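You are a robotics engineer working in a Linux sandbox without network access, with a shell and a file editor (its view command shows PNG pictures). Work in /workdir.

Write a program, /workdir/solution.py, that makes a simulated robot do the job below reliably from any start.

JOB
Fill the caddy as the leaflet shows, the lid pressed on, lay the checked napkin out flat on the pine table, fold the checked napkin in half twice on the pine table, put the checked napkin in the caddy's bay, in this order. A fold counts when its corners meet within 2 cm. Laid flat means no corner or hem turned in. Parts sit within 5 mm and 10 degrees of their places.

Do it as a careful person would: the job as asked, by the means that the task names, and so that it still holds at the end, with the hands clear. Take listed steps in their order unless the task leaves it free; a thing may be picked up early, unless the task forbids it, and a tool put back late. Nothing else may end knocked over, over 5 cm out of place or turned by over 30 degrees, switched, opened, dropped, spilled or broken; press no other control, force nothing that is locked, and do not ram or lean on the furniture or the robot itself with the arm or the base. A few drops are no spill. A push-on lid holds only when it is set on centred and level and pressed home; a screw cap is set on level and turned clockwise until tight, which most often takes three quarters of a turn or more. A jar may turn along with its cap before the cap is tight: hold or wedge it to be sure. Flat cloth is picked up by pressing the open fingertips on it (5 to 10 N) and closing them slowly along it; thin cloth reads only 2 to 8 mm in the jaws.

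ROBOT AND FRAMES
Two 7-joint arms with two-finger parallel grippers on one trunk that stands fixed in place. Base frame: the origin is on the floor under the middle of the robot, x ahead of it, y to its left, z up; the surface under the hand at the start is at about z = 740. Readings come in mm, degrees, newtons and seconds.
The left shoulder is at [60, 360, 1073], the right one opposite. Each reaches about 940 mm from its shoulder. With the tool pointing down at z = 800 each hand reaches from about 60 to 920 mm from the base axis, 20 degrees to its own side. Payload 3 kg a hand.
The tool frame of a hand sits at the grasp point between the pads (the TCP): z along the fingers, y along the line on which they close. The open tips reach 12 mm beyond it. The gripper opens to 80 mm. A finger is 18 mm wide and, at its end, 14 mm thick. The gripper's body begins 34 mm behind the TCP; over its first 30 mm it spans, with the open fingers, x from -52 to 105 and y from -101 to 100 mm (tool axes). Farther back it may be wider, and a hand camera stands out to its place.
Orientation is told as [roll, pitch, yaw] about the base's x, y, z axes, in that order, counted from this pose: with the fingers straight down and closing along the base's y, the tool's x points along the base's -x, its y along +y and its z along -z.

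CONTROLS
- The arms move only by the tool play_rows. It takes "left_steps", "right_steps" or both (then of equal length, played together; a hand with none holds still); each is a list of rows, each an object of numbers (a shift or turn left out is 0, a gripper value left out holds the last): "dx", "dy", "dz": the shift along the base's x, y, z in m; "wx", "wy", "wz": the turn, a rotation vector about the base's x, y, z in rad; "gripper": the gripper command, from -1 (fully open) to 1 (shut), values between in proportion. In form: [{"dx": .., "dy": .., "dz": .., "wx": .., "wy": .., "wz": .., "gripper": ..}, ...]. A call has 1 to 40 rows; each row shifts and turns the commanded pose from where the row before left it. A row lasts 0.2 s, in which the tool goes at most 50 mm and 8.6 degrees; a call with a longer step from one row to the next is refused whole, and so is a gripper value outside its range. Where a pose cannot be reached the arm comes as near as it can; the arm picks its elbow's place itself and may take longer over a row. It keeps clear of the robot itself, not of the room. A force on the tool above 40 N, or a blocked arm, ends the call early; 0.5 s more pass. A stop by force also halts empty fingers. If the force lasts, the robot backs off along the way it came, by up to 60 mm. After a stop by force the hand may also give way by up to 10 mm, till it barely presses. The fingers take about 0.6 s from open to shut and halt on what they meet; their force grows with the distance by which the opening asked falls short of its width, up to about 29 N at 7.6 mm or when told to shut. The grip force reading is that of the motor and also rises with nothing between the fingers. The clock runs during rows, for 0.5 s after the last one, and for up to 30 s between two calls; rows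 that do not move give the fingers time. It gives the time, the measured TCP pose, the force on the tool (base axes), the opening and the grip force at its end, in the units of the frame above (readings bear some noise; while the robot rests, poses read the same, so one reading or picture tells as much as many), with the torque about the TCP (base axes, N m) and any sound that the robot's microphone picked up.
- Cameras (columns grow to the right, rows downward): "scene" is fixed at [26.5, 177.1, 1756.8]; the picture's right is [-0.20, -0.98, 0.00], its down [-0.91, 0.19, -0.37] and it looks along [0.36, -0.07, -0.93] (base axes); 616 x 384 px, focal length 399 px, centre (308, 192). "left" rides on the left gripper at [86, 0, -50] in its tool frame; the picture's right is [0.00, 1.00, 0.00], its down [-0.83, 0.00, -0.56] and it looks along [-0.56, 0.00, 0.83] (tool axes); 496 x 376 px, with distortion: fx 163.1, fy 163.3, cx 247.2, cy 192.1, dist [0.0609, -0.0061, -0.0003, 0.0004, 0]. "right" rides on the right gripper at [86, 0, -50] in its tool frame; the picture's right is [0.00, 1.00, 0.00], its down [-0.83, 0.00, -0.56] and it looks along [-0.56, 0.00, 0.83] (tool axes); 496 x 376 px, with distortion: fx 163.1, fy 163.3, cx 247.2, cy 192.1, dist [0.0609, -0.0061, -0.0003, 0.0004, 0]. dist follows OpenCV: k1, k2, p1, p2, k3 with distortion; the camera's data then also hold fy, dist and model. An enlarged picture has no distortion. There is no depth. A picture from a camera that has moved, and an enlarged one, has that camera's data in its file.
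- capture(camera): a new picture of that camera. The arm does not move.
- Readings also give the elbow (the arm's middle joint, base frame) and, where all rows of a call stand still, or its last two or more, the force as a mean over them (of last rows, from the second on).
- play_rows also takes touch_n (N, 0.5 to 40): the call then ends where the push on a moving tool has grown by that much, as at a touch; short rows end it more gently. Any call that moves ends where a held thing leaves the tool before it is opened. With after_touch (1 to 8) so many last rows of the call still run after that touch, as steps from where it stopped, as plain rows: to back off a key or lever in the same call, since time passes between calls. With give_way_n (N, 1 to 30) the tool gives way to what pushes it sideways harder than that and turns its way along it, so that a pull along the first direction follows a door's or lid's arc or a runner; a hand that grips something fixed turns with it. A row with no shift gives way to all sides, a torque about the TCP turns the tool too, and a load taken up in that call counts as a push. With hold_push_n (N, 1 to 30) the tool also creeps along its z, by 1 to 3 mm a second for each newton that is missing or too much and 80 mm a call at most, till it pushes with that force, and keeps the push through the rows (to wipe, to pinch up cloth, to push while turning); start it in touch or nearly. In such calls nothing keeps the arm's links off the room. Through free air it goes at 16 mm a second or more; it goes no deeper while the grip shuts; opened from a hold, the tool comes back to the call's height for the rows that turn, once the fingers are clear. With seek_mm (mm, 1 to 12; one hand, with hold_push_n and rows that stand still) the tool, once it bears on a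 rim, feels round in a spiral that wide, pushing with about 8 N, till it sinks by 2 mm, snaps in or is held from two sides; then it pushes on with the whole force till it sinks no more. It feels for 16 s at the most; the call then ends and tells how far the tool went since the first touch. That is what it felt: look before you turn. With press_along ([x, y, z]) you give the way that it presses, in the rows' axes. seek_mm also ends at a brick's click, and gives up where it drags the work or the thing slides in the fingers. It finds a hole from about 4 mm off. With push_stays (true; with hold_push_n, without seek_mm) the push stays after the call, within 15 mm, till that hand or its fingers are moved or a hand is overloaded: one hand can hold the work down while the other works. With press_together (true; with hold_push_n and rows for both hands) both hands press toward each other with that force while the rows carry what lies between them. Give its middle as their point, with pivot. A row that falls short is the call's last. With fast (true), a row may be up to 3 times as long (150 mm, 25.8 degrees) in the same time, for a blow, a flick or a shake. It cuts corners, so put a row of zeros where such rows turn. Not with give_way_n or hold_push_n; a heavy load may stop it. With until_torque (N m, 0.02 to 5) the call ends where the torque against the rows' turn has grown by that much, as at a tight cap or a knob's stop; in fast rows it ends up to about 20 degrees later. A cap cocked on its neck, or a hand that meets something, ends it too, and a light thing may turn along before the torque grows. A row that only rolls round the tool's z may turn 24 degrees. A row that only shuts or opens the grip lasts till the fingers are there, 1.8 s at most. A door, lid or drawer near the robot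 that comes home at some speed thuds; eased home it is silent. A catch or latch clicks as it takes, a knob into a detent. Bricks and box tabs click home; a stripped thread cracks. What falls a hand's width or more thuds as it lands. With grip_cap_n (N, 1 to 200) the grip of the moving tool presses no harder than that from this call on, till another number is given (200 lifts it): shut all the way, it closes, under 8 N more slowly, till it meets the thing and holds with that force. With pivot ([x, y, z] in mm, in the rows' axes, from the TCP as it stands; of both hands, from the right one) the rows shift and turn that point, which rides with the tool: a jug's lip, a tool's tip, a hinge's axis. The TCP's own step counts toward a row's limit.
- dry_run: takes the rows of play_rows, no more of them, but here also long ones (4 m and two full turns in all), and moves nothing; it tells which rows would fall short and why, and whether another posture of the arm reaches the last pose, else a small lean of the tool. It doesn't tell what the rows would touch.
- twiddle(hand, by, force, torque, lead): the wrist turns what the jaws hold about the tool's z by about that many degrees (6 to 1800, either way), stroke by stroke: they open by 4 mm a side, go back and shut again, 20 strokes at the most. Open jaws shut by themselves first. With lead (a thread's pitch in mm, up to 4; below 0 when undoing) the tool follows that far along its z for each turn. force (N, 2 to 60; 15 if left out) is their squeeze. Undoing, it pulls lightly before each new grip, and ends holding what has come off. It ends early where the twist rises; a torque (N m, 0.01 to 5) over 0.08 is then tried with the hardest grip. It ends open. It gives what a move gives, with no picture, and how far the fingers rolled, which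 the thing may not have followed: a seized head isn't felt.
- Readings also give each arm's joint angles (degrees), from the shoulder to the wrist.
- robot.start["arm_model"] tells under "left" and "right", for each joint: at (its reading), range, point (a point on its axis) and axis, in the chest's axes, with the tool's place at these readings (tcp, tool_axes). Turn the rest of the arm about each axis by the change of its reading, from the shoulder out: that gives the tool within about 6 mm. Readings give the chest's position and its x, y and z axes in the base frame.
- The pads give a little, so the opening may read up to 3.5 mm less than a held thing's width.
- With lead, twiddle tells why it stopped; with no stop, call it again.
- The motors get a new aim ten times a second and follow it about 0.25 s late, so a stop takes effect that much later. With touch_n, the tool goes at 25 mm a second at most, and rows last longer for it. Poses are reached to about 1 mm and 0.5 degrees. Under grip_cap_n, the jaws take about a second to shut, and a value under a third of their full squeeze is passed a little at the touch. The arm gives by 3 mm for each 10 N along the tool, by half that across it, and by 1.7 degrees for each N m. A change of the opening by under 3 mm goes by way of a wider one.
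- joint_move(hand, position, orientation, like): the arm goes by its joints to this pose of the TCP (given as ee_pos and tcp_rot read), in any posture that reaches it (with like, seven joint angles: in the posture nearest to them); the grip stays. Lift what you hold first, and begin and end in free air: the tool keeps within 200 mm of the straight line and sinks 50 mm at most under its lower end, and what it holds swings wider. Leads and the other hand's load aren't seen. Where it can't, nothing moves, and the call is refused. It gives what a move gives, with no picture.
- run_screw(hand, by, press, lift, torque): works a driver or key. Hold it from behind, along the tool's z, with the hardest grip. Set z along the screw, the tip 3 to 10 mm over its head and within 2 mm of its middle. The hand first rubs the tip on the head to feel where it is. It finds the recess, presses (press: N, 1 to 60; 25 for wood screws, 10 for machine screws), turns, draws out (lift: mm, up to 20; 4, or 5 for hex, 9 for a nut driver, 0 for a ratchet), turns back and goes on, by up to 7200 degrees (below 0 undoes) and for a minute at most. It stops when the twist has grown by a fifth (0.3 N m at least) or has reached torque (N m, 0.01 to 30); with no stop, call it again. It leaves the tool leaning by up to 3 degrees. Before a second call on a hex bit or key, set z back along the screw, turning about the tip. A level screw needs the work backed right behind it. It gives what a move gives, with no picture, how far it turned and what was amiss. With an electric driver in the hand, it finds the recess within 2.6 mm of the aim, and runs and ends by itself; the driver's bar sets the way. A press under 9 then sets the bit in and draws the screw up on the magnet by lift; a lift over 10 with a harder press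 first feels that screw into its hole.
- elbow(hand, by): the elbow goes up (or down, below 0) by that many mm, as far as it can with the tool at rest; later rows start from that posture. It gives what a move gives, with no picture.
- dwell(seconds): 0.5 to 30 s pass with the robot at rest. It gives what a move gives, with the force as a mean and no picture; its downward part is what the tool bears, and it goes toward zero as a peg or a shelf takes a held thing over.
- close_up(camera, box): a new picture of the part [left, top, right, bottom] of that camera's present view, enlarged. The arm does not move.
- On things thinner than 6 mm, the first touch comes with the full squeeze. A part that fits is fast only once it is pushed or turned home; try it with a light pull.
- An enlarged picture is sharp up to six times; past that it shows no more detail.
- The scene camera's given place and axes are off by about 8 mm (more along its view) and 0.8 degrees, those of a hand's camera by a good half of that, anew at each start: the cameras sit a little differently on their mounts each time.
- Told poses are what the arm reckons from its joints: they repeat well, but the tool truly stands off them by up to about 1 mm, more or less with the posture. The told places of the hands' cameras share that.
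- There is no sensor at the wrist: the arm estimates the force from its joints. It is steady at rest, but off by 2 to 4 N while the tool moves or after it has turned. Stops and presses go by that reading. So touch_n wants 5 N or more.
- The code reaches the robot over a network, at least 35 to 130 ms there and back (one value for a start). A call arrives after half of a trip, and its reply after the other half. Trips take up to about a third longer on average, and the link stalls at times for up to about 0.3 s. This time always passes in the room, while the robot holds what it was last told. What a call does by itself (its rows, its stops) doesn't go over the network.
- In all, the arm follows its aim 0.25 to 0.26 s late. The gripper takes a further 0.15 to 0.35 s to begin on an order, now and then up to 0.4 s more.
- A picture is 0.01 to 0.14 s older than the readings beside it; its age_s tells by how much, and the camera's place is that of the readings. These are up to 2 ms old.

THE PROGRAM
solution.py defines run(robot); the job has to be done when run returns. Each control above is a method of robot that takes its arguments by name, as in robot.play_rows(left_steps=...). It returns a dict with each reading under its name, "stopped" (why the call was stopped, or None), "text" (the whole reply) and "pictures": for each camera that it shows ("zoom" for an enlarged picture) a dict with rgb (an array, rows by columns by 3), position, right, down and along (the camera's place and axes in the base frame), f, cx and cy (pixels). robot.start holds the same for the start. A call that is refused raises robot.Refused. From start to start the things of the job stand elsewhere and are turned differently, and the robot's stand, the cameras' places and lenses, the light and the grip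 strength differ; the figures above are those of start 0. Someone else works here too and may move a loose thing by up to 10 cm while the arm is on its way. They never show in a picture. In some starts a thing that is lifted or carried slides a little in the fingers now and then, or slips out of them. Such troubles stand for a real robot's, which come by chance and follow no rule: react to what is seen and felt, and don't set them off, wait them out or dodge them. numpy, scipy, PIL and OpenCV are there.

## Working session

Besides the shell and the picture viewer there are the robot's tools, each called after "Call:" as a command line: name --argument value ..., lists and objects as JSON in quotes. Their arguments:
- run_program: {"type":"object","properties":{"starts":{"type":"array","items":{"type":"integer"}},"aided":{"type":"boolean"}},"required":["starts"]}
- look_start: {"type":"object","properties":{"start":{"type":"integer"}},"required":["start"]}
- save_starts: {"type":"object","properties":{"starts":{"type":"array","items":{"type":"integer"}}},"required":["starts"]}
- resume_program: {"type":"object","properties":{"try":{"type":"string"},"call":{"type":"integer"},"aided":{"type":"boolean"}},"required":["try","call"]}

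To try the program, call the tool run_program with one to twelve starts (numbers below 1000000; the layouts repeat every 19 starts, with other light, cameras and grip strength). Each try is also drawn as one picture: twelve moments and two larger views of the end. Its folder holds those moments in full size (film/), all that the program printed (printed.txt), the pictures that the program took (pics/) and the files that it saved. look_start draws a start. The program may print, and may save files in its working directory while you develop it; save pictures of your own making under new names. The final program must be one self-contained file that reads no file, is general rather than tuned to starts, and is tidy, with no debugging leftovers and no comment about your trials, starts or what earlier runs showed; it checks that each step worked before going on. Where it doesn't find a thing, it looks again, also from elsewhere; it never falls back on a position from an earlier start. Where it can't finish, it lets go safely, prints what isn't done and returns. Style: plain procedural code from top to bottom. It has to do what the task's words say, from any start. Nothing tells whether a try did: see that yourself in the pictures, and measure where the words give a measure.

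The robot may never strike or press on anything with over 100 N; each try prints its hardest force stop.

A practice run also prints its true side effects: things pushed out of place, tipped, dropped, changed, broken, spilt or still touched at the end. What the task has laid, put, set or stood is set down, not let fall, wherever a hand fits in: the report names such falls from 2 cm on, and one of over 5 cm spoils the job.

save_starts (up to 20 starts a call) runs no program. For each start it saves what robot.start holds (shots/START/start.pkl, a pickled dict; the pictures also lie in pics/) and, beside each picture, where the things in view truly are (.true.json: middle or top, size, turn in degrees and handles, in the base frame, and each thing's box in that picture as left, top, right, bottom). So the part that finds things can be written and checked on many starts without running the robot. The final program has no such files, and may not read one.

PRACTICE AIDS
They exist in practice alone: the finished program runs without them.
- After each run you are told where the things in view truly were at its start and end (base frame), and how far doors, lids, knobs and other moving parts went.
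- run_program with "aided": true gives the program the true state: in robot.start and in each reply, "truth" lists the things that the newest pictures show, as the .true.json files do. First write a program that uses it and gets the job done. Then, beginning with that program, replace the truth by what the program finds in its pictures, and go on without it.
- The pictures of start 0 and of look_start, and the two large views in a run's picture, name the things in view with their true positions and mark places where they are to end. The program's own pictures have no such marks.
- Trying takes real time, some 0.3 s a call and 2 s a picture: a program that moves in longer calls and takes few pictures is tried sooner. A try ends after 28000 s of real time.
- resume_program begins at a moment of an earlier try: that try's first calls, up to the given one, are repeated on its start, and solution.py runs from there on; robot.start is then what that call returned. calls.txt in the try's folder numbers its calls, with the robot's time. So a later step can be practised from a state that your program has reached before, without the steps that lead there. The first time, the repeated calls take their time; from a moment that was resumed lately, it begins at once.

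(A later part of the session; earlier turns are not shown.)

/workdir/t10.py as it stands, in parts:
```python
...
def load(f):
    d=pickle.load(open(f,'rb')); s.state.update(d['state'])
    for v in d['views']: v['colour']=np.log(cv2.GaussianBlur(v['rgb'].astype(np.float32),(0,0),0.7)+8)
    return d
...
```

```bash
cd /workdir && cat f/40_caddy_vis.py f/50_parts_vis.py
```

```text
# ---------------------------------------------------------------- finding the caddy

# In the caddy's own axes: the first runs from the wells to the bay, the second along the row of wells.
CADDY_HALF = np.array([147.0, 111.0])
WELL_TOP = TABLE + 22
BAY = np.array([36.0, 0.0])
WELLS = {'salt': (-111.0, -79.0, 17.2), 'pepper': (-111.0, -28.0, 17.2), 'chili': (-111.0, 23.0, 17.2),
         'pot': (-111.0, 76.0, 22.2)}


def from_frame(points, frame):
    """From the axes of something that lies at frame = (x, y, turn) to the base frame."""
    return frame[:2] + np.asarray(points, float) @ np.array([toward(frame[2]), toward(frame[2] + 90)])


def to_frame(points, frame):
    return (np.asarray(points, float)[..., :2] - frame[:2]) @ np.array([toward(frame[2]), toward(frame[2] + 90)]).T


def well_block_outline(wells):
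    """Points on the top edges of the block of wells and on the rims of these wells, with their normals."""
    outline = [((-CADDY_HALF[0], t), (-1, 0)) for t in range(-104, 105, 5)]
    outline += [((t, side * CADDY_HALF[1]), (0, side)) for side in (-1, 1) for t in range(-142, -84, 4)]
    outline += [(WELLS[name][:2] + WELLS[name][2] * toward(angle), toward(angle))
                for name in wells for angle in range(0, 360, 12)]
    return np.array(outline, float).transpose(1, 0, 2)


def spot_caddy(view, wells, near=None):
    """The caddy's rough place (x, y, turn) by its red-brown wood and these empty wells, and how well they match."""
    cell = 4.0
    middle = np.array([550.0, camera_pose(view)[0][1]]) if near is None else near[:2]
    half = 550 if near is None else 300
    grid = floor_grid(middle - half, middle + half, cell)
    colour, inside = sample(view, project(view, at_height(grid, WELL_TOP)))
    red, yellow = tints(colour)
    brown = red - yellow - np.percentile((red - yellow)[inside], 30)
    brown = np.where(inside, np.clip(brown / 0.1 - 1.8, -1, 1) * (brown < 0.7), 0).astype(np.float32)
    light = colour[..., 0]
    dark = np.where(inside, np.clip((cv2.blur(light, (15, 15)) - light) / 0.25, -1, 1), 0).astype(np.float32)
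    patch = floor_grid((-192, -192), (193, 193), cell)
    best = (None, -1.0)
    for angle in np.arange(0, 360, 3) if near is None else near[2] + np.arange(-30, 31, 2):
        local = to_frame(patch, np.array([0.0, 0.0, angle]))
        edge = (np.abs(local) - CADDY_HALF).max(-1)
        shapes = [(brown, edge, 14, 1 / 4)]
        shapes += [(dark, np.linalg.norm(local - WELLS[name][:2], axis=-1) - WELLS[name][2], 8, 1 / 16) for name in wells]
        score = 0
        for image, outside, band, weight in shapes:
            inner, outer = outside < 0, (outside > 0) & (outside < band)
            template = (inner / inner.sum() - outer / outer.sum()).astype(np.float32)
            score = score + weight * cv2.filter2D(image, -1, template, borderType=cv2.BORDER_CONSTANT)
        cell_at = np.unravel_index(np.argmax(score), score.shape)
        if score[cell_at] > best[1]:
            best = (np.append(grid[cell_at], angle), score[cell_at])
    return best


def fit_caddy(views, guesses, wells=tuple(WELLS), calibrate=False):
    """Refine the caddy's place on its edges, from a guess for each view; with calibrate, the cameras' mounts too.

    Also gives the least share of the outline that any view shows where it should be."""
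    points, normals = well_block_outline(wells)
    hands = sorted({view['hand'] for view in views}) if calibrate else []

    def misfits(x, found):
        mounts = dict(state['mount'], **dict(zip(hands, x[3:].reshape(-1, 6))))
        seen = [to_frame(on_plane(view, pixels, WELL_TOP, mounts[view['hand']]), x) for view, (pixels, _) in zip(views, found)]
        return [((there - points) * normals).sum(1)[clear] for there, (_, clear) in zip(seen, found)]

    def cost(x, found):
        return np.concatenate(misfits(x, found) + [(x[3:].reshape(-1, 6) / [4, 4, 4, 0.4, 0.4, 0.4]).ravel()])

    x = np.concatenate([guesses[0]] + [state['mount'][hand] for hand in hands])
    for reach in (7, 5, 3, 2):
        found = []
        for view, guess in zip(views, guesses):
            pixels, step = find_edges(view, at_height(from_frame(points, guess), WELL_TOP),
                                      at_height(from_frame(normals, guess) - guess[:2], 0.0), reach, (1.0, 1.5, 1.5))
            found.append((pixels, step > 0.08))
        if min(clear.sum() for _, clear in found) < 20:
            return x[:3], 0.0
        x = least_squares(cost, x, args=(found,), loss='soft_l1' if reach > 5 else 'cauchy', f_scale=reach / 4, max_nfev=20).x
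        state['mount'].update(zip(hands, x[3:].reshape(-1, 6)))
        guesses = [x[:3]] * len(views)
    return x[:3], min(np.sum(np.abs(misfit) < 1.0) for misfit in misfits(x, found)) / len(points)


def wood_colour(views, caddy):
    """The table's colour, from a strip round the caddy."""
    strip = floor_grid(-CADDY_HALF - 45, CADDY_HALF + 45, 6.0).reshape(1, -1, 2)
    strip = at_height(from_frame(strip[:, (np.abs(strip[0]) - CADDY_HALF).max(1) > 15], caddy), TABLE)
    colour = np.concatenate([values[inside] for values, inside in (sample(view, project(view, strip)) for view in views)])
    red, yellow = np.median(tints(colour), 1)
    return np.median(colour[:, 1]) + np.array([red, 0, -yellow])


# ---------------------------------------------------------------- finding the parts

# A part's pose is the middle of its base and its axis. Its shape is a cylinder (radius, lower end, upper end), its
# whole height, and a ring that shows on top (radius, height): the cap's dome, the butter, the knob.
SHAKERS = ('salt', 'pepper', 'chili')
CYLINDER = dict.fromkeys(SHAKERS, (15.9, 2.0, 61.0)) | {'pot': (21.0, 1.5, 41.7), 'lid': (24.4, 0.8, 11.0)}
HEIGHT = dict.fromkeys(SHAKERS, 64.0) | {'pot': 42.0, 'lid': 27.0}
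RING = dict.fromkeys(SHAKERS, (15.9, 60.5)) | {'pot': (18.0, 41.0), 'lid': (8.0, 25.0)}
BOARD = 12.0


def dot(a, b):
    return (a * b).sum(-1, keepdims=True)


def part_outline(name, base, axis, eye, sunk=0.0):
    """For each pose, as the eye sees it: the outline and the top ring with their ways outward, and the flank."""
    radius, low, high = CYLINDER[name]
    low = max(low, sunk)
    base, axis = base[:, None], axis[:, None]
    rise = dot(eye - base, axis)
    near = eye - base - rise * axis
    away = np.sqrt(dot(near, near)) + 1e-6
    near = near / away
    side = np.cross(axis, near)
    graze = np.arccos(np.minimum(radius / away, 1))
    share = np.linspace(-0.95, 0.95, 20)[:, None]

    def spoke(angle):
        return np.cos(angle) * near + np.sin(angle) * side

    points, outward = [], []
    for height, sign in ((low, -1), (high, 1)):
        arc = spoke(np.where(sign * (rise - height) > 0, np.pi + share * (np.pi - graze), share * graze))
        points += [base + height * axis + radius * arc,
                   base + (low + (share + 1) / 2 * (high - low)) * axis + radius * spoke(sign * graze)]
        outward += [arc + sign * axis, spoke(sign * graze + 0 * share)]
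    points.append(base + RING[name][1] * axis + RING[name][0] * spoke(np.pi * share))
    outward.append(spoke(np.pi * share) - np.cos(np.pi * share) * axis)
    flank = base + radius * spoke(0.6 * graze * share) + (low + np.resize([0.15, 0.35, 0.55], (20, 1)) * (high - low)) * axis
    return np.stack(points, 1), np.stack(outward, 1), flank


def part_likeness(name, view, colour):
    like = likeness(colour, view['hand'])
    if name in SHAKERS:
        return np.maximum(like['grey'], like['red']) if name == 'chili' else like['grey']
    return np.maximum(like['yellow'], np.maximum(0.6 * like['pale'], 0.8 * like['glare']))


def part_scores(views, name, base, axis, margin, sunk=0.0):
    """How well each pose of the part agrees with the views, from 0 to 1: its edges, its top and its flank's colour."""
    shape, seen, colour, weight = np.zeros((4, len(base)))
    for view in views:
        eye = camera_pose(view)[0]
        points, outward, flank = part_outline(name, base, axis, eye, sunk)
        pixels = project(view, points)
        inner, inside = sample(view, project(view, points - margin * outward))
        if not inside.any():
            continue
        outer, _ = sample(view, project(view, points + margin * outward))
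        length = np.linalg.norm(np.gradient(pixels, axis=2), axis=-1) + 1e-6
        length[:, :4] *= 0.65 / length[:, :4].sum((1, 2), keepdims=True)
        length[:, 4] *= 0.35 / length[:, 4].sum(1, keepdims=True)
        length *= inside
        share = length.sum((1, 2))
        difference = np.stack([(inner - outer).mean(-1), *(2 * tint for tint in tints(inner - outer))], -1)
        step = np.tanh(np.linalg.norm(difference, axis=-1) / 0.35)
        contrast = part_likeness(name, view, inner) - part_likeness(name, view, outer)
        crown = (base + RING[name][1] * axis)[:, None]
        crown = crown + (points[:, 4] - crown) * np.resize([0.3, 0.75, 0.55], (20, 1)) + axis[:, None]
        top = likeness(sample(view, project(view, crown))[0], view['hand'])
        body = sample(view, project(view, flank))[0]
        like = likeness(body, view['hand'])
        if name in SHAKERS:
            contrast[:, 4] = part_likeness('salt', view, inner[:, 4]) - part_likeness('salt', view, outer[:, 4])
            beside = sample(view, project(view, points[:, :4] + 8 * outward[:, :4]))[0]
            light = ramp(body[..., 1].mean(1) - np.median(beside[..., 1], (1, 2)), -0.6, -0.2)
            red = like['red'].mean(1)
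            top = top['grey'].mean(1) ** 2
            own = red if name == 'chili' else (1 - red) ** 3 * (light if name == 'salt' else 1 - light)
        else:
            contrast[:, 4] = step[:, 4]
            top = np.maximum(top['pale' if name == 'pot' else 'yellow'], 0.9 * top['glare']).mean(1)
            top = np.where(dot(eye - base - HEIGHT[name] * axis, axis)[:, 0] > 20, top, 0.8)
            own = part_likeness(name, view, body).mean(1)
        aslant = share ** 4 * ramp(dot(eye - base, axis)[:, 0] / np.linalg.norm(eye - base, axis=1), 0.97, 0.88)
        shape += (length * (0.55 * step + 0.45 * contrast)).sum((1, 2)) * (0.4 + 0.6 * top)
        seen, colour, weight = seen + share, colour + aslant * own, weight + aslant
    lowest = base[:, 2] + np.minimum(0, HEIGHT[name] * axis[:, 2]) - CYLINDER[name][0] * np.linalg.norm(axis[:, :2], axis=1)
    possible = ramp(lowest - views[0].get('floor', TABLE), -35, -3)
    return possible * shape / np.maximum(seen, min(len(views), 1.5)) * (0.4 + 0.6 * (colour + 0.07) / (weight + 0.1))


def fit_pose(views, name, base, axis, spread, lean, finest, sunk=0.0):
    """The best pose near the given one, by a search that narrows round its best tries; and its score."""
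    random = np.random.default_rng(1)
    mean, scatter = np.zeros(6), np.diag(np.append(spread * np.ones(3), np.radians(lean) * np.ones(3)) ** 2)
    for margin in np.geomspace(max(0.7 * np.max(spread), finest), finest, 11):
        tries = random.multivariate_normal(mean, scatter, 110)
        axes = axis + np.cross(tries[:, 3:], axis)
        axes /= np.sqrt(dot(axes, axes))
        bases = base + CYLINDER[name][2] * 0.7 * (axis - axes) + tries[:, :3]
        best = np.argsort(-part_scores(views, name, bases, axes, margin, sunk))[:15]
        scatter = 0.35 * scatter + 0.65 * (tries[best] - mean).T @ (tries[best] - mean) / len(best)
        mean = tries[best].mean(0)
    base, axis = bases[best].mean(0), unit(axes[best].mean(0))
    return base, axis, part_scores(views, name, base[None], axis[None], max(finest, 1.5), sunk)[0]


def top_signs(views, name, base, axis):
    """How much the end that the axis points to looks like the top.

    A shaker's cap differs from its flank; the butter in the pot is paler than the pot's outside."""
    signs, top = [], base + HEIGHT[name] * axis
    for view in views:
        eye = camera_pose(view)[0]
        points, _, flank = (spots[0] for spots in part_outline(name, base[None], axis[None], eye))
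        ring = flank - dot(flank - base, axis) * axis
        end = ring + 54 * axis if name in SHAKERS else (top + points[4]) / 2
        (middle, end), inside = sample(view, project(view, np.array([ring + HEIGHT[name] / 2 * axis, end])))
        if inside.all() and name in SHAKERS:
            signs.append(np.abs(end - middle).mean())
        elif inside.all() and unit(eye - top) @ axis > 0.2:
            signs.append(0.75 - np.median(tints(end)[1]) / max(0.1, np.percentile(tints(middle)[1], 80)))
    return np.mean(signs) if signs else 0.0


def fit_part(views, name, base, axis, spread, finest):
    """Like fit_pose, but a lying part is told top from bottom, and any other is upright unless it clearly leans."""
    free = fit_pose(views, name, base, axis, spread, 2 * spread, finest)
    reverse = free[0] + CYLINDER[name][2] * free[1], -free[1]
    if abs(free[1][2]) < 0.4 and name != 'lid' and top_signs(views, name, *reverse) > top_signs(views, name, *free[:2]):
        return fit_pose(views, name, *reverse, 2.5, 3.0, finest)
    if min(axis[2], free[1][2]) < 0.7:
        return free
    level = fit_pose(views, name, base + 0.7 * CYLINDER[name][2] * (axis - UP), UP, spread, 0.0, finest)
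    return free if free[1][2] < np.cos(np.radians(9)) and free[2] > level[2] + 0.02 else level


def part_candidates(views, name, grid):
    """The likeliest few poses of the part on this map, standing or lying, with their scores."""
    radius, _, high = CYLINDER[name]

    def peaks(z, kinds, count):
        layers = [sample(view, project(view, at_height(grid, z))) for view in views]
        likes = [(likeness(colour, view['hand']), inside) for view, (colour, inside) in zip(views, layers)]
        spots = []
        for kind in kinds:
            like = sum(like[kind] * inside for like, inside in likes) / np.maximum(sum(inside for _, inside in likes), 1)
            solid = cv2.blur(like, (5, 5) if name in SHAKERS else (9, 9)) ** 2 - 0.6 * cv2.blur(like, (19, 19))
            best = (solid == cv2.dilate(solid, np.ones((3, 3)))) & (solid > 0.08)
            spots.append(grid[best][np.argsort(-solid[best])[:count // len(kinds)]])
        return (np.concatenate(spots)[:, None] + floor_grid((-4, -4), (5, 5), 4.0).reshape(-1, 2)).reshape(-1, 2)

    tops = {'pot': ('pale', 'yellow'), 'lid': ('yellow',)}.get(name, ('grey',))
    seeds = [(at_height(peaks(z + high, tops, 20), z), UP) for z in TABLE + np.array([0, BOARD, 2 * BOARD])]
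    if name != 'lid':
        flanks = {'pot': ('yellow',), 'chili': ('red', 'grey')}.get(name, ('grey',))
        spots = at_height(peaks(TABLE + radius + 4, flanks, 16), TABLE + radius + 4)
        seeds += [(spots[::2] - along * high * axis, axis) for along in (0.35, 0.7)
                  for axis in at_height(toward(np.arange(0, 360, 30)).T, 0.0)]
    bases = np.concatenate([base for base, _ in seeds])
    axes = np.concatenate([np.broadcast_to(axis, base.shape) for base, axis in seeds])
    scores = part_scores(views, name, bases, axes, 4.0) * (0.8 + 0.2 * axes[:, 2]) if len(bases) else np.zeros(1)
    fits = []
    while len(fits) < 4 and scores.max() > max([0.15] + [0.55 * fit[2] for fit in fits]):
        best = np.argmax(scores)
        fits.append(fit_part(views, name, bases[best], axes[best], 5.0, 1.5))
        scores[(np.linalg.norm(bases - bases[best], axis=1) < 30) & (axes @ axes[best] > 0.5)] = 0
    return fits


def middle_of(name, base, axis):
    return base + axis * HEIGHT[name] / 2


def spot_parts(views, names, around, taken):
    """Poses of the named parts, each place going to the part that fits it best."""
    grid = floor_grid((225, around[1] - 480), around[:2] + [280, 480], 4.0)
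    fits = [(score, name, base, axis) for name in names for base, axis, score in part_candidates(views, name, grid)]
    found, taken = {}, list(taken)
    for score, name, base, axis in sorted(fits, key=lambda fit: -fit[0]):
        middle = middle_of(name, base, axis)
        log('   cand', name, base, axis, score)  #D
        if score > 0.3 and name not in found and all(np.linalg.norm((middle - place)[:2]) > 26 for place in taken):
            found[name] = (base, axis)
            taken.append(middle)
    return found
```

```bash
cd /workdir && cat ev.py cl.sh lg.sh; python3 ev.py 062; ls runs | tail -40
```

```text
import sys,glob,re
# one line of events per run
for d in sorted(glob.glob('runs/'+sys.argv[1]+'*')):
    out=[]
    for l in open(d+'/log.txt'):
        w=l.split()
        if len(w)<2: continue
        if w[1] in('FILLED','FLAT','DONE','GIVEUP'): out.append('%s@%d'%(w[1],float(w[0])))
        elif w[1]=='FOLDED': out.append('F'+w[2])
        elif w[1]=='pairs': out.append('|'+(w[2].split(':')[0] if len(w)>2 else '-'))
        elif w[1]=='pinch': out.append('p'+'/'.join('%.0f'%float(x) for x in w[2:]))
        elif w[1]=='drag': out.append('drag'+w[2][0].upper())
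        elif w[1]=='half': out.append('h%d%s'%(float(w[2]),'' if w[3]=='True' else 'LOST'))
        elif w[1]=='scores': out.append('sc')
        elif w[1]=='not': out.append('?')
        elif w[1]=='TRUE' and w[2]=='look': out.append('<%d>'%(100*float(w[-2])))
    print(d[5:],' '.join(out)); print()
#!/bin/bash
# cl.sh run : cloth log without plain moves
sed -n '/FILLED/,$p' runs/$1/log.txt | grep -v "  dry" | awk -v all=${ALL:-0} '!/ #[0-9]+ /|| all==1 || /row [0-9]|reach/' | sed 's/ \+/ /g; s/\.0\b//g; s/{.stops so far[^}]*}//; s/\([0-9][0-9]\)\.[0-9]\+\([],]\)/\1\2/g' | cut -c1-${W:-190}
#!/bin/bash
# lg.sh run from to : compact log
awk -v a=${2:-0} -v b=${3:-99999} '$1+0>=a && $1+0<=b' runs/$1/log.txt | grep -v "  cand\|  dry" | sed 's/ \+/ /g; s/\.0\b//g' | cut -c1-${W:-170}
062_start101 FILLED@190 <32> <32> |22n p2/2 h129 <80> |54f dragR <75> |53f dragR <69> |51n p2/2 h144 <94> sc <96> sc FLAT@350 p2/2 <50> F1 <50> p4/3 <26> F2 <26> p3 DONE@503

062_start103 FILLED@200 <35> <35> |61n p2/2 h157 <96> sc <98> sc FLAT@270 p0/2 <97> p0/2 <97> p0/2 <97> <97> p2 <28> |32n dragR <27> |32n p4/0 <28> |18n p4/2 h156 <25> |23f dragR <24> |37n p3/2 h157 <51> |80f dragR <49> |113f dragR <48> |107f dragR <47> |72f dragR <45> |73f dragR <40> |8n p4 <33> |48n <33> |43n <33> |44n <33> |44n <33> |43n <33> |43n p4 <22> |14n dragR <24> |10n p8/2 h130 GIVEUP@902

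062_start105 GIVEUP@409

062_start107 GIVEUP@290

062_start109 FILLED@171 <22> <22> |22n dragR <24> |24n dragR <24> |20n dragR <26> |23n dragR <26> |20n dragR <27> |19n p3 <34> |32n p3/2 h155 <72> |75f dragR <69> |65f dragR <62> |65f dragR <56> |117f dragR <44> |40o <60> |117f p2 <40> |28n p2/0 <38> |22n p2/0 <38> |18n p2/0 <36> |8n p2/3 h157 <48> |65f dragR <45> |55f dragR <40> |8n p3/2 h158 <43> |72f dragR <41> |16n p2/2 h156 <43> |56f p2 <28> |29n p10/5 h154 <46> |63f dragR <43> |55f dragR GIVEUP@901

062_start110 FILLED@221 <34> <34> |78n dragR <31> |80n dragR <30> |68n p2/2 h150 <94> sc |111f dragR <79> |50f dragR <56> |46n p2/2 h142 <83> |109f dragR <70> |48f dragR <54> |43n p2/3 h137 <84> |82f dragR <70> |10n p3 <50> |47n p2/2 h157 <59> |73f dragR <56> |51f dragR <53> |50f dragR <48> |60f dragR <47> |51f dragR <38> |9n p2 <21> |7n dragR <22> |16n dragL <22> |7n dragR <22> |9n dragL <22> |9n dragR <22> |12n p3 <22> |7n dragR <26> |11n p3/10 h133 <42> |27n p3/2 h140 GIVEUP@955

062_start111 FILLED@185 <32> <32> |67n p2/2 h142 <91> sc |113f dragR <87> sc |73f dragR <87> sc |100f dragR <83> |110f dragR <81> |96f dragR <79> |114f p2 <45> |7n p2/8 h155 ? ? ? ? ? |55f dragR <57> |44f dragR <51> |22n p2/2 h155 <66> |51f dragR <59> |45n p2/4 h157 <63> |54f p2 <45> |8n p9/2 h157 <52> |68f dragR <48> |51f dragR <45> |8n p2/2 h158 <47> |62f dragR <43> |49f dragR <38> |5n dragR <35> |58f dragR <31> |5n dragR <28> |4n p2 GIVEUP@900

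062_start112 FILLED@217 <38> <38> |29n p4/2 h139 <82> |79f dragR <78> |79f dragR <70> |58f dragR <56> |10n dragR <55> |24n dragR <48> |9n p3 <40> |38n p2/2 h156 <51> |74f dragR <48> |49f dragR <46> |12n p3/2 h157 <44> |66f dragR <42> |47f dragR <39> |5n dragR <35> |4n dragR <34> |36f dragR <23> |6n p2 <16> |6n dragR <17> |- p3 <27> |7n dragR <31> |7n p3/2 h133 <47> |13n p2/2 h157 <42> |42f dragR <41> |39f dragR <39> |11n p2/4 h151 GIVEUP@933

062_start95 FILLED@193 <33> <33> |80n p0/2 <34> |27n dragL <36> |73n p0/2 <36> |34n dragL <38> |78n p0/2 <37> |37n p2 <43> |44f dragR <37> |30n <37> |26n <37> |26n <37> |26n <37> |26n p2 <40> |27n dragR <42> |29n p2/2 h143 <40> |18o ? <40> |31o <42> |41n dragR <43> |16n dragR ? <43> |20n <43> |20n <43> |20n <43> |21n <43> |20n <43> |20n <43> |19n dragL <42> |24n <42> |22n dragL <42> |22n p0/2 <42> |12n p2/3 h153 GIVEUP@927

062_start96 FILLED@205 <33> <33> |81n p2/2 h150 <93> sc |120f dragR <82> |55f dragR <63> |75n p1/2 h151 <93> sc |120f dragR <83> |42n p2/2 h155 <94> sc <95> sc |120f dragR <90> sc |120f dragR <81> |33n p2/2 h151 <89> sc |124f dragR <84> |67f dragR <69> |35n p2 <49> |31n p2/2 h155 <53> |62f dragR <50> |57f dragR <47> |51f dragR <44> |60f dragR <44> |53f dragR <37> |18f p2 ? <38> |59f dragR <34> |23f dragR ? ? ? ? GIVEUP@821

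062_start98 FILLED@192 ? <38> <38> |38n dragR <34> |24n dragL <40> |44n p1/2 h142 <96> sc |122f dragR <81> |47n p2/2 h150 <94> sc |122f dragR <82> |82f dragR <66> |49n p2/2 h153 <93> sc <94> sc |124f dragR <88> |123f dragR <78> |76f dragR <65> |29n p2 <55> |38n p2/1 h157 <63> |62f dragR <59> |46f dragR <36> |26n p2/2 h156 <65> |62f dragR <61> |92f dragR <55> |68f dragR <49> |88f dragR <47> |48f <56> |67n p2 <43> |19f dragR <38> |17n p0/2 <38> |17n GIVEUP@910

062_start99 FILLED@181 <36> <36> |69n p2/2 h145 <85> |50f dragR <62> |50f dragR <64> |49n p2/2 h144 <90> sc |110f dragR <75> |100f dragR <59> |43n p2/2 h152 <89> sc |69f dragR <74> |75f p2 <44> |34n p2/2 h157 <52> |73f dragR <50> |48f dragR <47> |32f dragR ? ? ? ? GIVEUP@562

048_start91
048_start92
048_start94
049_start58
050_start58
051_start58
052_start58
053_start58
054_start58
055_start58
056_start58
057_start58
058_start58
059_start58
060_start58
061_start58
062_start101
062_start103
062_start105
062_start107
062_start109
062_start110
062_start111
062_start112
062_start95
062_start96
062_start98
062_start99
063_start0
063_start114
063_start133
063_start152
063_start171
063_start19
063_start190
063_start209
063_start38
063_start57
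063_start76
063_start95
```

```bash
cd /workdir && python3 ev.py 048; ./cl.sh 062_start96 | tail -50
```

```text
048_start76 FILLED@216 <33> <33> |79n p2/2 h146 <95> sc <97> sc FLAT@311 p2/2 <49> F1 <49> p2 <36> |19n dragR <36> |33n dragL <37> |35n dragR <36> |35n dragL <37> |38n dragR <36> |49n dragL <38> |48n dragR <37> |47n dragL <37> |49n dragR <37> |47n dragL <36> |44f dragR <38> |60f p0/1 <38> |53f p2/2 h157 <46> |71f p2/2 h148 <95> sc <96> |106f dragR GIVEUP@794

048_start78 FILLED@186 <38> <38> |60n p0/2 <40> |60n p0/2 <40> |65n p2/2 h127 <89> sc |120f p2/2 h152 <89> sc |110f p2/2 h152 <98> sc <97> sc |79n p2/2 h156 <95> sc |90f p2/2 h149 <97> sc <98> sc FLAT@632 p2/2 <50> F1 <51> p2/8 <26> F2 <25> p2 DONE@818

048_start81 FILLED@197 <37> <37> |30n p2/2 h130 <88> sc |109f p2/0 <87> sc |72f p2/2 h145 <97> |118f p0/2 <97> sc <97> sc FLAT@424 p2/2 <50> F1 <50> p3/2 <25> F2 <25> p6 DONE@623

048_start83 FILLED@213 <32> <32> |81n p2/2 h147 <95> sc <96> sc FLAT@313 p0/2 <96> p2/2 <50> F1 <49> p2/2 <28> F2 <28> p2 <27> |3n dragR <27> |23f p2/2 h156 <56> |66f p2/2 h138 <92> sc <93> sc |103f p2/2 h151 <99> sc <100> sc FLAT@794 p2/10 <50> F1 <50> p2/3 <25> F2 <26> p7 DONE@980

048_start85 FILLED@204 <35> <35> |68n p0/2 <34> |60n p0/2 <33> |25n p1/2 h111LOST <70> |122f p2/0 <69> |75f p2/2 h146 <98> sc <98> sc FLAT@482 p2/2 <51> F1 <51> p10/2 <26> F2 <26> p2 DONE@669

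048_start86 FILLED@497 <33> <33> |27n p2/2 h124 <90> sc |119f p2/0 <89> sc |78f p2/2 h149 <97> sc FLAT@666 p2/2 <51> F1 <51> p3/2 <26> F2 <26> p2 DONE@847

048_start87 FILLED@195 <28> <28> |34n p0/2 <27> |26n p2/2 h134 <76> |111f p2/0 <77> |88f p0/1 <75> |101f p2/2 h152 <95> sc <95> sc FLAT@472 p2/2 <49> F1 <50> p3/2 <26> F2 <26> p2 DONE@654

048_start88 FILLED@194 <32> <32> |24n p2/3 h116 <66> |37n p1/2 h122 <69> |86f p2/2 h122 <67> |38n p2 <39> |24f <39> |25f <39> |25f <39> |25f <39> |26f <39> |25f <39> |25f <39> |25f <39> |26f <39> |26f <39> |25f <39> |27f GIVEUP@670

048_start89 FILLED@178 <33> <33> |25n dragL <44> |69n p2/2 h151 <91> sc |121f p2/0 <91> sc |85f p2/2 h147 <90> sc |80n p0/2 <90> sc |75f dragR <90> sc |94f p2/2 h156 <97> sc <98> sc FLAT@549 p2/2 <50> F1 <50> p2/8 <26> F2 <26> p2 DONE@757

048_start91 FILLED@229 <34> <34> |77n dragR <33> |78n dragR <33> |79n dragR <33> |79n dragR <33> |79n dragR <33> |79n dragR <33> |79n dragR <33> |79n dragR <33> |79n dragR <33> |79n dragR <33> |79n dragR <33> |79n dragR <33> |79n dragR <33> |79n dragR <33> |79n dragR <33> |79n dragR GIVEUP@455

048_start92 GIVEUP@212

048_start94 FILLED@211 <35> <35> |51n p2/2 h145 <86> |114f p2/2 h149 <95> sc <96> sc |115f p0/2 <96> sc |118f p0/2 <95> sc |88f p2/2 h147 <93> sc |76f p2/2 h135 <95> sc <96> sc |76n p2/2 h135 <98> sc <99> sc FLAT@704 p2/2 <51> F1 <52> p3/9 <26> F2 <26> p2 <33> |40n <33> |38n <33> |38n <33> |39n <33> |39n <33> |39n <33> |38n <33> |38n <33> |38n <33> |38n <33> |38n <33> |38n <33> |38n <33> |39n <33> |38n <33> |38n GIVEUP@1086

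 701.8 pairs 60f:613,244-331,306 54f:436,498-613,244 39f:613,244-331,306 11f:423,494-604,259
 701.8 drag right [345,308] [313,364] True
 709.9 #479 L[359,306,756][0,14,-10] F[1.6,0.5,1.6] g0 j-36,20,36 row 7 (left hand): force passed its limit at 40 N (the readings are from after the stop) 
 709.9 press -1.32
 711.5 #480 L[359,306,755][0.1,14,-10] F[0.2,1,3.4] g0 j-36,20,35 row 4 (left hand): force passed its limit at 40 N (the readings are from after the stop) 
 711.5 press -1.33
 713 #481 row 4 (left hand): force passed its limit at 40 N (the readings are from after the stop) 
 713 press -1.33
 714.5 #482 row 4 (left hand): force passed its limit at 40 N (the readings are from after the stop) 
 714.5 press -1.33
 715.9 #483 L[360,306,755][0.1,14,-10] F[0.2,1.4,7.3] g0 j-35,20,35 row 4 (left hand): force passed its limit at 40 N (the readings are from after the stop) 
 721.5 TRUE look [[569,226,749],[305,355,744],[520,335,762],[459,468,740]] 0.44 781
 721.5 corners 571,223>134:89/11 306,355>-14:59/11 449,515>-82:42/10
 721.5 pairs 53f:455,506-571,223 9n:496,475-306,355 5n:438,499-345,301
 721.5 drag right [562,233] [453,294] True
 725 elbow left [-30,27,40,134,-36,30,25] [259, 415, 1326]
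 726.5 #493 {'left hand out of reach, approached as far as the arm can': 'row 1', 'stops so far': '12, the hardest at 40 N'}
 730.7 press 0.7
 736.9 TRUE look [[459,263,747],[267,363,738],[477,339,766],[463,472,740]] 0.37 781
 736.9 corners 460,260>123:88/11 516,323>145:56/11 463,526>-94:39/10
 736.9 pairs 18f:460,517-516,323 6n:476,502-278,371
 748 press 0.8
 758.2 pinch 1.8
 762.8 #511 L[299,367,904][0.1,0.2,1.6] F[2.2,-0.2,-0.9] g1.8 j-118,10,122 {'left hand out of reach, approached as far as the arm can': 'row 5 (row 5: joint 5, 6 at its end (1 is at the shou
 768.3 #515 L[294,421,895][0.1,2,1.8] F[1.3,-0.5,-0.9] g80 j-111,8,103 {'left hand out of reach, approached as far as the arm can': 'row 2 (row 2: joint 5, 6 at its end (1 is at the shoulder
 769.2 #516 {'left hand out of reach, approached as far as the arm can': 'row 1 (row 1: joint 5, 6 at its end (1 is at the shoulder); short by 26 mm and 0 degrees)', 'stops so far': '12, the
 769.2 joint move left [579,294,1038]
 775 not whole [382,400]
 777.6 TRUE look [[338,248,750],[271,375,552],[315,340,759],[462,474,741]] 0.38 765
 777.6 corners 337,243>86:94/11 468,516>-120:44/01
 777.6 pairs 59f:470,496-337,243 17n:269,423-337,243 4n:279,488-290,270
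 777.6 drag right [340,257] [343,324] True
 785.9 #528 L[342,266,755][0.2,9,-18] F[0.3,1.1,5.9] g0 j8,15,5 row 8 (left hand): force passed its limit at 40 N (the readings are from after the stop) 
 785.9 press -1.3
 787.3 press 0.6
 788.3 #530 L[342,272,755][0.1,8.9,-18] F[1.2,0.5,2.4] g0 j7,15,5 row 3 (left hand): force passed its limit at 40 N (the readings are from after the stop) 
 790.8 #532 L[344,332,756][0.1,8.6,-18] F[-0.1,0.7,2.5] g0 j2,14,0 row 1 (left hand): force passed its limit at 44 N (the readings are from after the stop) 
 794 TRUE look [[316,294,746],[274,379,550],[317,345,762],[462,474,741]] 0.34 775
 794 corners 386,290>88:58/01 316,291>57:49/11 468,516>-119:43/01
 794 pairs 23f:467,507-386,290 8n:273,481-386,290 4n:281,490-376,298
 794 drag right [386,305] [313,364] True
 803.6 #543 L[392,314,756][0.2,16,-8] F[0.5,0.4,0.8] g0 j0,18,6 row 8 (left hand): force passed its limit at 40 N (the readings are from after the stop) 
 803.6 press -1.52
 805 press -0.4
 806.4 press -0.2
 813.1 not whole None
 815.2 not whole None
 818.3 not whole None
 821.4 not whole None
 821.4 GIVEUP the napkin was not found
```

```bash
cd /workdir && W=200 ./lg.sh 062_start105 20 200 | grep -v " #[0-9]* [LR].*g[0-9.]* j[-0-9,]* *$" | head -90; grep -i -A12 "truly\|true" runs/062_start105/printed.txt | head -30; ls runs/062_start105
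```

```text
 26.7 calibrated left [542.47,-202.07,91.61] 0.99 [0.32,-6.86,-0.06,-0.07,-0.06,-0.09]
 32.2 elbow left [31,-47,-53,147,-38,70,13] [-75, 518, 1324.9]
 33.7 #18 {'left hand out of reach, approached as far as the arm can': 'row 1'}
 39.4 survey pot [369.92,-398.89,743.09] [0,0,1]
 39.4 survey lid [340.4,-207.47,753.45] [0,0,1]
 39.4 survey chili [420.77,22.87,742.04] [0,0,1]
 39.4 survey salt [365.12,-8.31,760.16] [-0.02,1,-0.07]
 39.4 survey pepper [312.57,-311.79,740.37] [0,0,1]
 54.6 inspect chili [422.15,23.57,739.53] [0,0,1] 0.72
 54.6 is chili [0.31,0.31,0.73]
 54.6 hold right 0.34 [0,0,-1]
 57.6 still 0.69
 57.6 final chili [422.36,23.59,740.04] [0,0,1] 0.7
 62.2 hold right 0.3 [-0,-0,-1]
 67.2 #42 
 68.7 #43 R[540.7,-156.7,796.2][0.1,0.3,20] F[0.2,0.4,-0.3] g31.4 j-2,27,22 row 1 (right hand): force changed by as much as was asked {'stopped in row 1 (right hand)': "the force on the tool changed b
 68.7 lowered chili [-0.13,-0.48,0.04]
 81.6 inspect salt [366.18,-8.85,756.35] [-0.01,1,-0.01] 0.46
 81.6 is salt [0.45,0.19,0.19]
 81.6 hold left 31.65 [0.02,-0.27,-0.96]
 84.2 still 0.27
 89.9 confirm [-0.33,1.48,1.02] 1
 101.6 survey lid [340.32,-207.59,753.59] [0,0,1]
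 101.6 survey pot [369.58,-399.09,742.88] [0,0,1]
 101.6 survey chili [539.42,-156.49,747.23] [0,0,1]
 101.6 survey pepper [312.46,-311.98,740.72] [0,0,1]
 101.6 survey salt [750.73,-32.63,744.56] [0,0,1]
 123.2 inspect salt [756.5,-33.65,735.31] [0,0,1] 0.39
 123.2 is salt [0.42,0.18,0.18]
 127.1 confirm [-0.04,0.25,-0.1] 0.99
 137.3 survey pot [369.86,-399.06,743.23] [0,0,1]
 137.3 survey lid [340.33,-207.71,753.38] [0,0,1]
 137.3 survey chili [539.83,-156.64,746.68] [0,0,1]
 137.3 survey salt [365,-8.44,759.06] [-0.02,1,-0.06]
 137.3 survey pepper [312.53,-312.03,740.2] [0,0,1]
 158.5 inspect salt [367.9,-7.69,754.24] [-0.08,0.99,0.1] 0.5
 158.5 is salt [0.53,0.22,0.22]
 158.5 hold left 14.17 [0.01,-0.16,-0.99]
 161.4 still 0.27
 167.7 confirm [0.05,-0.4,0.06] 1
 178.9 survey lid [340.38,-207.58,753.17] [0,0,1]
 178.9 survey pot [369.7,-399.17,743.12] [0,0,1]
 178.9 survey chili [539.61,-156.85,746.84] [0,0,1]
 178.9 survey pepper [312.41,-311.99,740.48] [0,0,1]
 178.9 survey salt [751.88,-33.1,742.34] [0,0,1]
calls.txt
film
film.png
k01_cal.pkl
k02_cal.pkl
k03_survey.pkl
k04_insp.pkl
k05_fin.pkl
k06_insp.pkl
k07_fin.pkl
k08_re.pkl
k09_survey.pkl
k10_insp.pkl
k11_re.pkl
k12_survey.pkl
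k13_insp.pkl
k14_fin.pkl
k15_re.pkl
k16_survey.pkl
k17_insp.pkl
k18_re.pkl
k19_survey.pkl
k20_insp.pkl
k21_fin.pkl
k22_re.pkl
k23_survey.pkl
k24_insp.pkl
k25_re.pkl
k26_survey.pkl
k27_insp.pkl
k28_fin.pkl
k29_re.pkl
k30_survey.pkl
k31_insp.pkl
k32_re.pkl
k33_survey.pkl
k34_insp.pkl
k35_fin.pkl
log.txt
pics
printed.txt
solution.py
```

```bash
cd /workdir && W=200 ./lg.sh 062_start107 20 300 | grep -v " #[0-9]* [LR].*g[0-9.]* j[-0-9,]* *$" | head -120
```

```text
 24.6 calibrated left [596.22,-40.95,90.26] 0.98 [3.91,1.7,0.3,-0.34,0.63,-0.58]
 29.5 elbow left [27,-44,-50,148,-35,68,10] [-72.1, 498.1, 1338]
 31 #18 {'left hand out of reach, approached as far as the arm can': 'row 1'}
 37.5 survey pot [399.38,-27.71,751.45] [0,0,1]
 37.5 survey chili [448.8,181.48,741] [0,0,1]
 37.5 survey lid [433.35,-104.55,752.58] [0,0,1]
 37.5 survey salt [418.55,-239.39,740.16] [0,0,1]
 37.5 survey pepper [366.46,110.21,740.44] [0,0,1]
 53.3 inspect salt [417.25,-238.85,739] [0,0,1] 0.87
 53.3 is salt [0.88,0.38,0.38]
 53.3 hold right 0.13 [0,0,-1]
 56.9 still 0.91
 56.9 final salt [416.94,-238.88,738.96] [0,0,1] 0.87
 61.5 hold right 0.13 [-0,-0,-1]
 65.4 confirm [-4.52,-2.33,1.96] 0.51
 65.4 grip salt 0.79 0.76 [1.76,-0.09,-1.57] [0.03,0,0]
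 69.2 #45 R[675.1,-151,795.1][-0.2,0.5,20.3] F[2,0.9,-0.8] g31.5 j13,40,5 row 1 (right hand): force changed by as much as was asked {'stopped in row 1 (right hand)': "the force on the tool changed by 
 69.2 lowered salt [0.48,0.26,-1.14]
 72.1 is salt [0.9,0.4,0.4]
 77.7 inspect pepper [367.62,112.48,738.77] [0,0,1] 0.91
 77.7 is pepper [0.39,0.92,0.39]
 77.7 hold right 0.31 [0,0,-1]
 80.3 still 0.92
 80.3 final pepper [367.5,112.39,738.56] [0,0,1] 0.91
 86.3 hold right 0.01 [-0,-0,-1]
 89.8 #61 R[483.3,-6.9,872][0,-0.1,42] F[1.3,0.1,-3.1] g0 j27,18,11 row 8 (right hand): the held thing left the tool {'stopped in row 8 (right hand)': 'the held thing left the tool; the commanded pose
 94.9 survey pot [399.43,-28.17,750.96] [0,0,1]
 94.9 survey chili [448.48,181.52,739.58] [0,0,1]
 94.9 survey lid [433.79,-104.84,752.64] [0,0,1]
 94.9 survey pepper [415.48,61.98,761.67] [0.77,-0.63,0.07]
 105.8 inspect pot [399.64,-26.71,749.88] [0,0,1] 0.93
 105.8 is pot [0.9]
 105.8 hold right 0.55 [0,0,-1]
 108.5 still 0.12
 110.8 confirm [2.59,3.61,-0.2] 0.94
 116.4 #86 R[734.9,17.6,1022.6][-0.1,4.8,-0.1] F[2.3,-0.7,-1.5] g80.1 j29,62,-2 {'right hand out of reach, approached as far as the arm can': 'row 2 (row 2: the arm is stretched; short by 18 mm and 0 
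 122.9 survey pot [422.58,-47.84,751.21] [0,0,1]
 122.9 survey chili [449.01,181.48,741.07] [0,0,1]
 122.9 survey lid [432.86,-104.58,753.1] [0,0,1]
 122.9 survey pepper [414.84,63.74,759.33] [0.76,-0.64,0.13]
 140.8 inspect pot [422.14,-46.32,749.65] [0,0,1] 0.92
 140.8 is pot [0.93]
 140.8 hold right 2.91 [0,0,-1]
 142.8 still 0.95
 142.8 final pot [422.29,-46.62,749.24] [0,0,1] 0.93
 148 hold right 0.45 [-0,-0,-1]
 154.3 #113 R[593.3,7.1,779.7][0,0.3,30.1] F[-0.5,-0.3,0] g40.8 j42,42,-8 row 1 (right hand): force changed by as much as was asked {'stopped in row 1 (right hand)': "the force on the tool changed by 
 154.3 lowered pot [0.64,0.82,-2.76]
 163.2 inspect chili [450.92,181.28,739.79] [0,0,1] 0.87
 163.2 is chili [0.33,0.33,0.88]
 163.2 hold right 0.42 [0,0,-1]
 166.2 still 0.88
 166.2 final chili [450.86,181.23,739.29] [0,0,1] 0.88
 171.3 hold right 0.24 [0,0,-1]
 177.8 #131 R[532.7,4.3,795.4][-0.2,-0.3,40.1] F[-1.5,-1.3,-0.6] g31.2 j45,33,-7 row 1 (right hand): force changed by as much as was asked {'stopped in row 1 (right hand)': "the force on the tool chan
 177.8 lowered chili [0.25,0.34,-0.91]
 186.7 inspect chili [533.45,4.43,744.2] [0,0,1] 0.9
 186.7 is chili [0.34,0.34,0.91]
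 186.7 hold right 0.24 [0,0,-1]
 189.6 still 0.91
 189.6 final chili [533.37,4.38,744.13] [0,0,1] 0.9
 194.9 hold right 0.24 [-0,-0,-1]
 200.2 #149 R[533.5,4.3,793.9][-0.3,-0.1,39.7] F[-1.1,-0.4,-0.6] g31.5 j42,33,-4 row 1 (right hand): force changed by as much as was asked {'stopped in row 1 (right hand)': "the force on the tool chan
 200.2 lowered chili [0.9,0.21,-1.87]
 208.6 inspect chili [532.77,4.54,744.84] [0,0,1] 0.9
 208.6 is chili [0.34,0.34,0.91]
 208.6 hold right 0.24 [0,0,-1]
 211.7 still 0.92
 211.7 final chili [532.64,4.47,744.7] [0,0,1] 0.9
 217.1 hold right 0.24 [0,0,-1]
 219.5 #164 R[533,4.8,850.1][-0.1,0,39.8] F[-0.9,-0.7,-2.8] g0 j38,26,0 row 1 (right hand): the held thing left the tool {'stopped in row 1 (right hand)': 'the held thing left the tool; the commanded 
 221.5 confirm [-0.02,-0.57,-0.04] 0.95
 226.3 #173 R[734,18.4,1022.6][-0.1,4.9,-0.1] F[1.8,-2.4,-1.7] g79.8 j30,62,-5 {'right hand out of reach, approached as far as the arm can': 'row 2 (row 2: the arm is stretched; short by 17 mm and 0 d
 231.8 survey pot [591.78,6.29,747.17] [0,0,1]
 231.8 survey lid [433.63,-105.12,752.26] [0,0,1]
 231.8 survey pepper [415.7,63.53,758.45] [0.74,-0.65,0.13]
 231.8 survey chili [519.88,18.41,746.11] [0,0,1]
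 250.8 inspect chili [519.14,18.29,743.54] [0,0,1] 0.89
 250.8 is chili [0.33,0.33,0.9]
 250.8 hold right 1.91 [0,0,-1]
 253.6 still 0.89
 253.6 final chili [519.1,18.17,743.73] [0,0,1] 0.89
 259.2 hold right 1.76 [0,0,-1]
 265 #200 R[533.8,4.2,794.1][-0.2,-0.3,20.1] F[2.3,1.5,1.3] g31.5 j35,33,2 row 1 (right hand): force changed by as much as was asked {'stopped in row 1 (right hand)': "the force on the tool changed by
 265 lowered chili [0.83,0.46,-2.07]
 273.2 inspect chili [532.5,3.67,745.42] [0,0,1] 0.91
 273.2 is chili [0.34,0.34,0.91]
 273.2 hold right 1.76 [0,0,-1]
 276.5 still 0.88
 276.5 final chili [532.42,3.37,744.91] [0,0,1] 0.9
 281.9 hold right 1.76 [0,0,-1]
 283.9 #215 
 287.3 #218 R[534,3.5,794.6][-0.1,-0.2,20.1] F[-1.3,1.5,-1.5] g31.5 j38,33,-1 row 1 (right hand): force changed by as much as was asked {'stopped in row 1 (right hand)': "the force on the tool changed
 287.3 lowered chili [0.36,-0.49,-0.89]
 290.5 GIVEUP the pepper is not in its place in the caddy
```

```bash
cd /workdir && cat t9.py; cat t10.py; python3 - <<'E'
import pickle,numpy as np
from PIL import Image
ims=[]
for f in ['k06_insp','k07_fin','k13_insp','k14_fin']:
    d=pickle.load(open('runs/062_start105/%s.pkl'%f,'rb'))
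    vs=d['views'] if 'insp' in f else d['views'][-1:]
    ims+= [Image.fromarray(v['rgb']).resize((420,318)) for v in vs]
W=Image.new('RGB',(420*3,318*2))
for i,im in enumerate(ims): W.paste(im,(420*(i%3),318*(i//3)))
W.save('v/a.png')
E
```

```text
import pickle,glob,sys,time,numpy as np,cv2
import solution as s
s.log=lambda *a:None
def load(f):
    d=pickle.load(open(f,'rb')); s.state.update(d['state'])
    for v in d['views']: v['colour']=np.log(cv2.GaussianBlur(v['rgb'].astype(np.float32),(0,0),0.7)+8)
    return d
for f in ('runs/048_start86/k06_insp.pkl','runs/048_start92/k21_insp.pkl')+tuple(glob.glob('runs/014_start29/k*insp.pkl')):
    d=load(f); name=d['name']; views=d['views']; middle=s.middle_of(name,d['base'],d['axis'])
    print(f,name)
    for b,a,sc in s.part_candidates(views,name,s.floor_grid(middle[:2]-48,middle[:2]+49,4.0)):
        print('  ',b.round(1),a.round(2),round(sc,2), 'signs',round(s.top_signs(views,name,b,a),2),round(s.top_signs(views,name,b+s.CYLINDER[name][2]*a,-a),2))
for f in glob.glob('runs/048_start86/k03_survey.pkl')+glob.glob('runs/048_start92/k*_survey.pkl')+glob.glob('runs/014_start29/k*survey.pkl')[:1]:
    d=load(f); print(f)
    names=[n for n in s.PARTS if n not in s.state['placed']]
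    for n,(b,a) in s.spot_parts(d['views'],names,s.state['caddy'][:2],[s.seat(n) for n in s.state['placed']]).items():
        print('  ',n,b.round(1),a.round(2), 'signs',round(s.top_signs(d['views'],n,b,a),2),round(s.top_signs(d['views'],n,b+s.CYLINDER[n][2]*a,-a),2))
import pickle,glob,sys,time,numpy as np,cv2
import solution as s
from multiprocessing import Pool
s.log=lambda *a:None
N={'salt':'salt shaker','pepper':'pepper shaker','chili':'chili shaker','pot':'butter pot','lid':'butter pot lid'}
def load(f):
    d=pickle.load(open(f,'rb')); s.state.update(d['state'])
    for v in d['views']: v['colour']=np.log(cv2.GaussianBlur(v['rgb'].astype(np.float32),(0,0),0.7)+8)
    return d
def one(f):
    d=load(f); out=[]; T=s.state.get('truth',{})
    def cmp(n,b,a):
        if N[n] not in T: return
        t=T[N[n]]; e=np.linalg.norm(s.middle_of(n,b,a)-t['centre']); tl=np.degrees(np.arccos(min(1,a[2])))
        if e>(6 if 'survey' in f else 4) or abs(tl-t['tilt'])>14: out.append('%s e%.0f tilt %d/%d'%(n,e,tl,t['tilt']))
    if 'survey' in f:
        names=[n for n in s.PARTS if n not in s.state['placed']]
        r=s.spot_parts(d['views'],names,s.state['caddy'][:2],[s.seat(n) for n in s.state['placed']])
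        for n in names:
            cmp(n,*r[n]) if n in r else out.append(n+' missing')
    elif d['name'] in('pot','lid'):
        n=d['name']; m=s.middle_of(n,d['base'],d['axis'])
        fits=s.part_candidates(d['views'],n,s.floor_grid(m[:2]-48,m[:2]+49,4.0))
        if fits: cmp(n,*max(fits,key=lambda fit: fit[2]-0.003*np.linalg.norm(s.middle_of(n,*fit[:2])-m))[:2])
    return f,out
fs=sorted(glob.glob('runs/0[14]*/k*_survey.pkl'))[-45:]+sorted(glob.glob('runs/048*/k*_insp.pkl'))
with Pool(4) as p:
    for f,o in p.imap(one,fs):
        if o: print(f,o)
print(len(fs))
```

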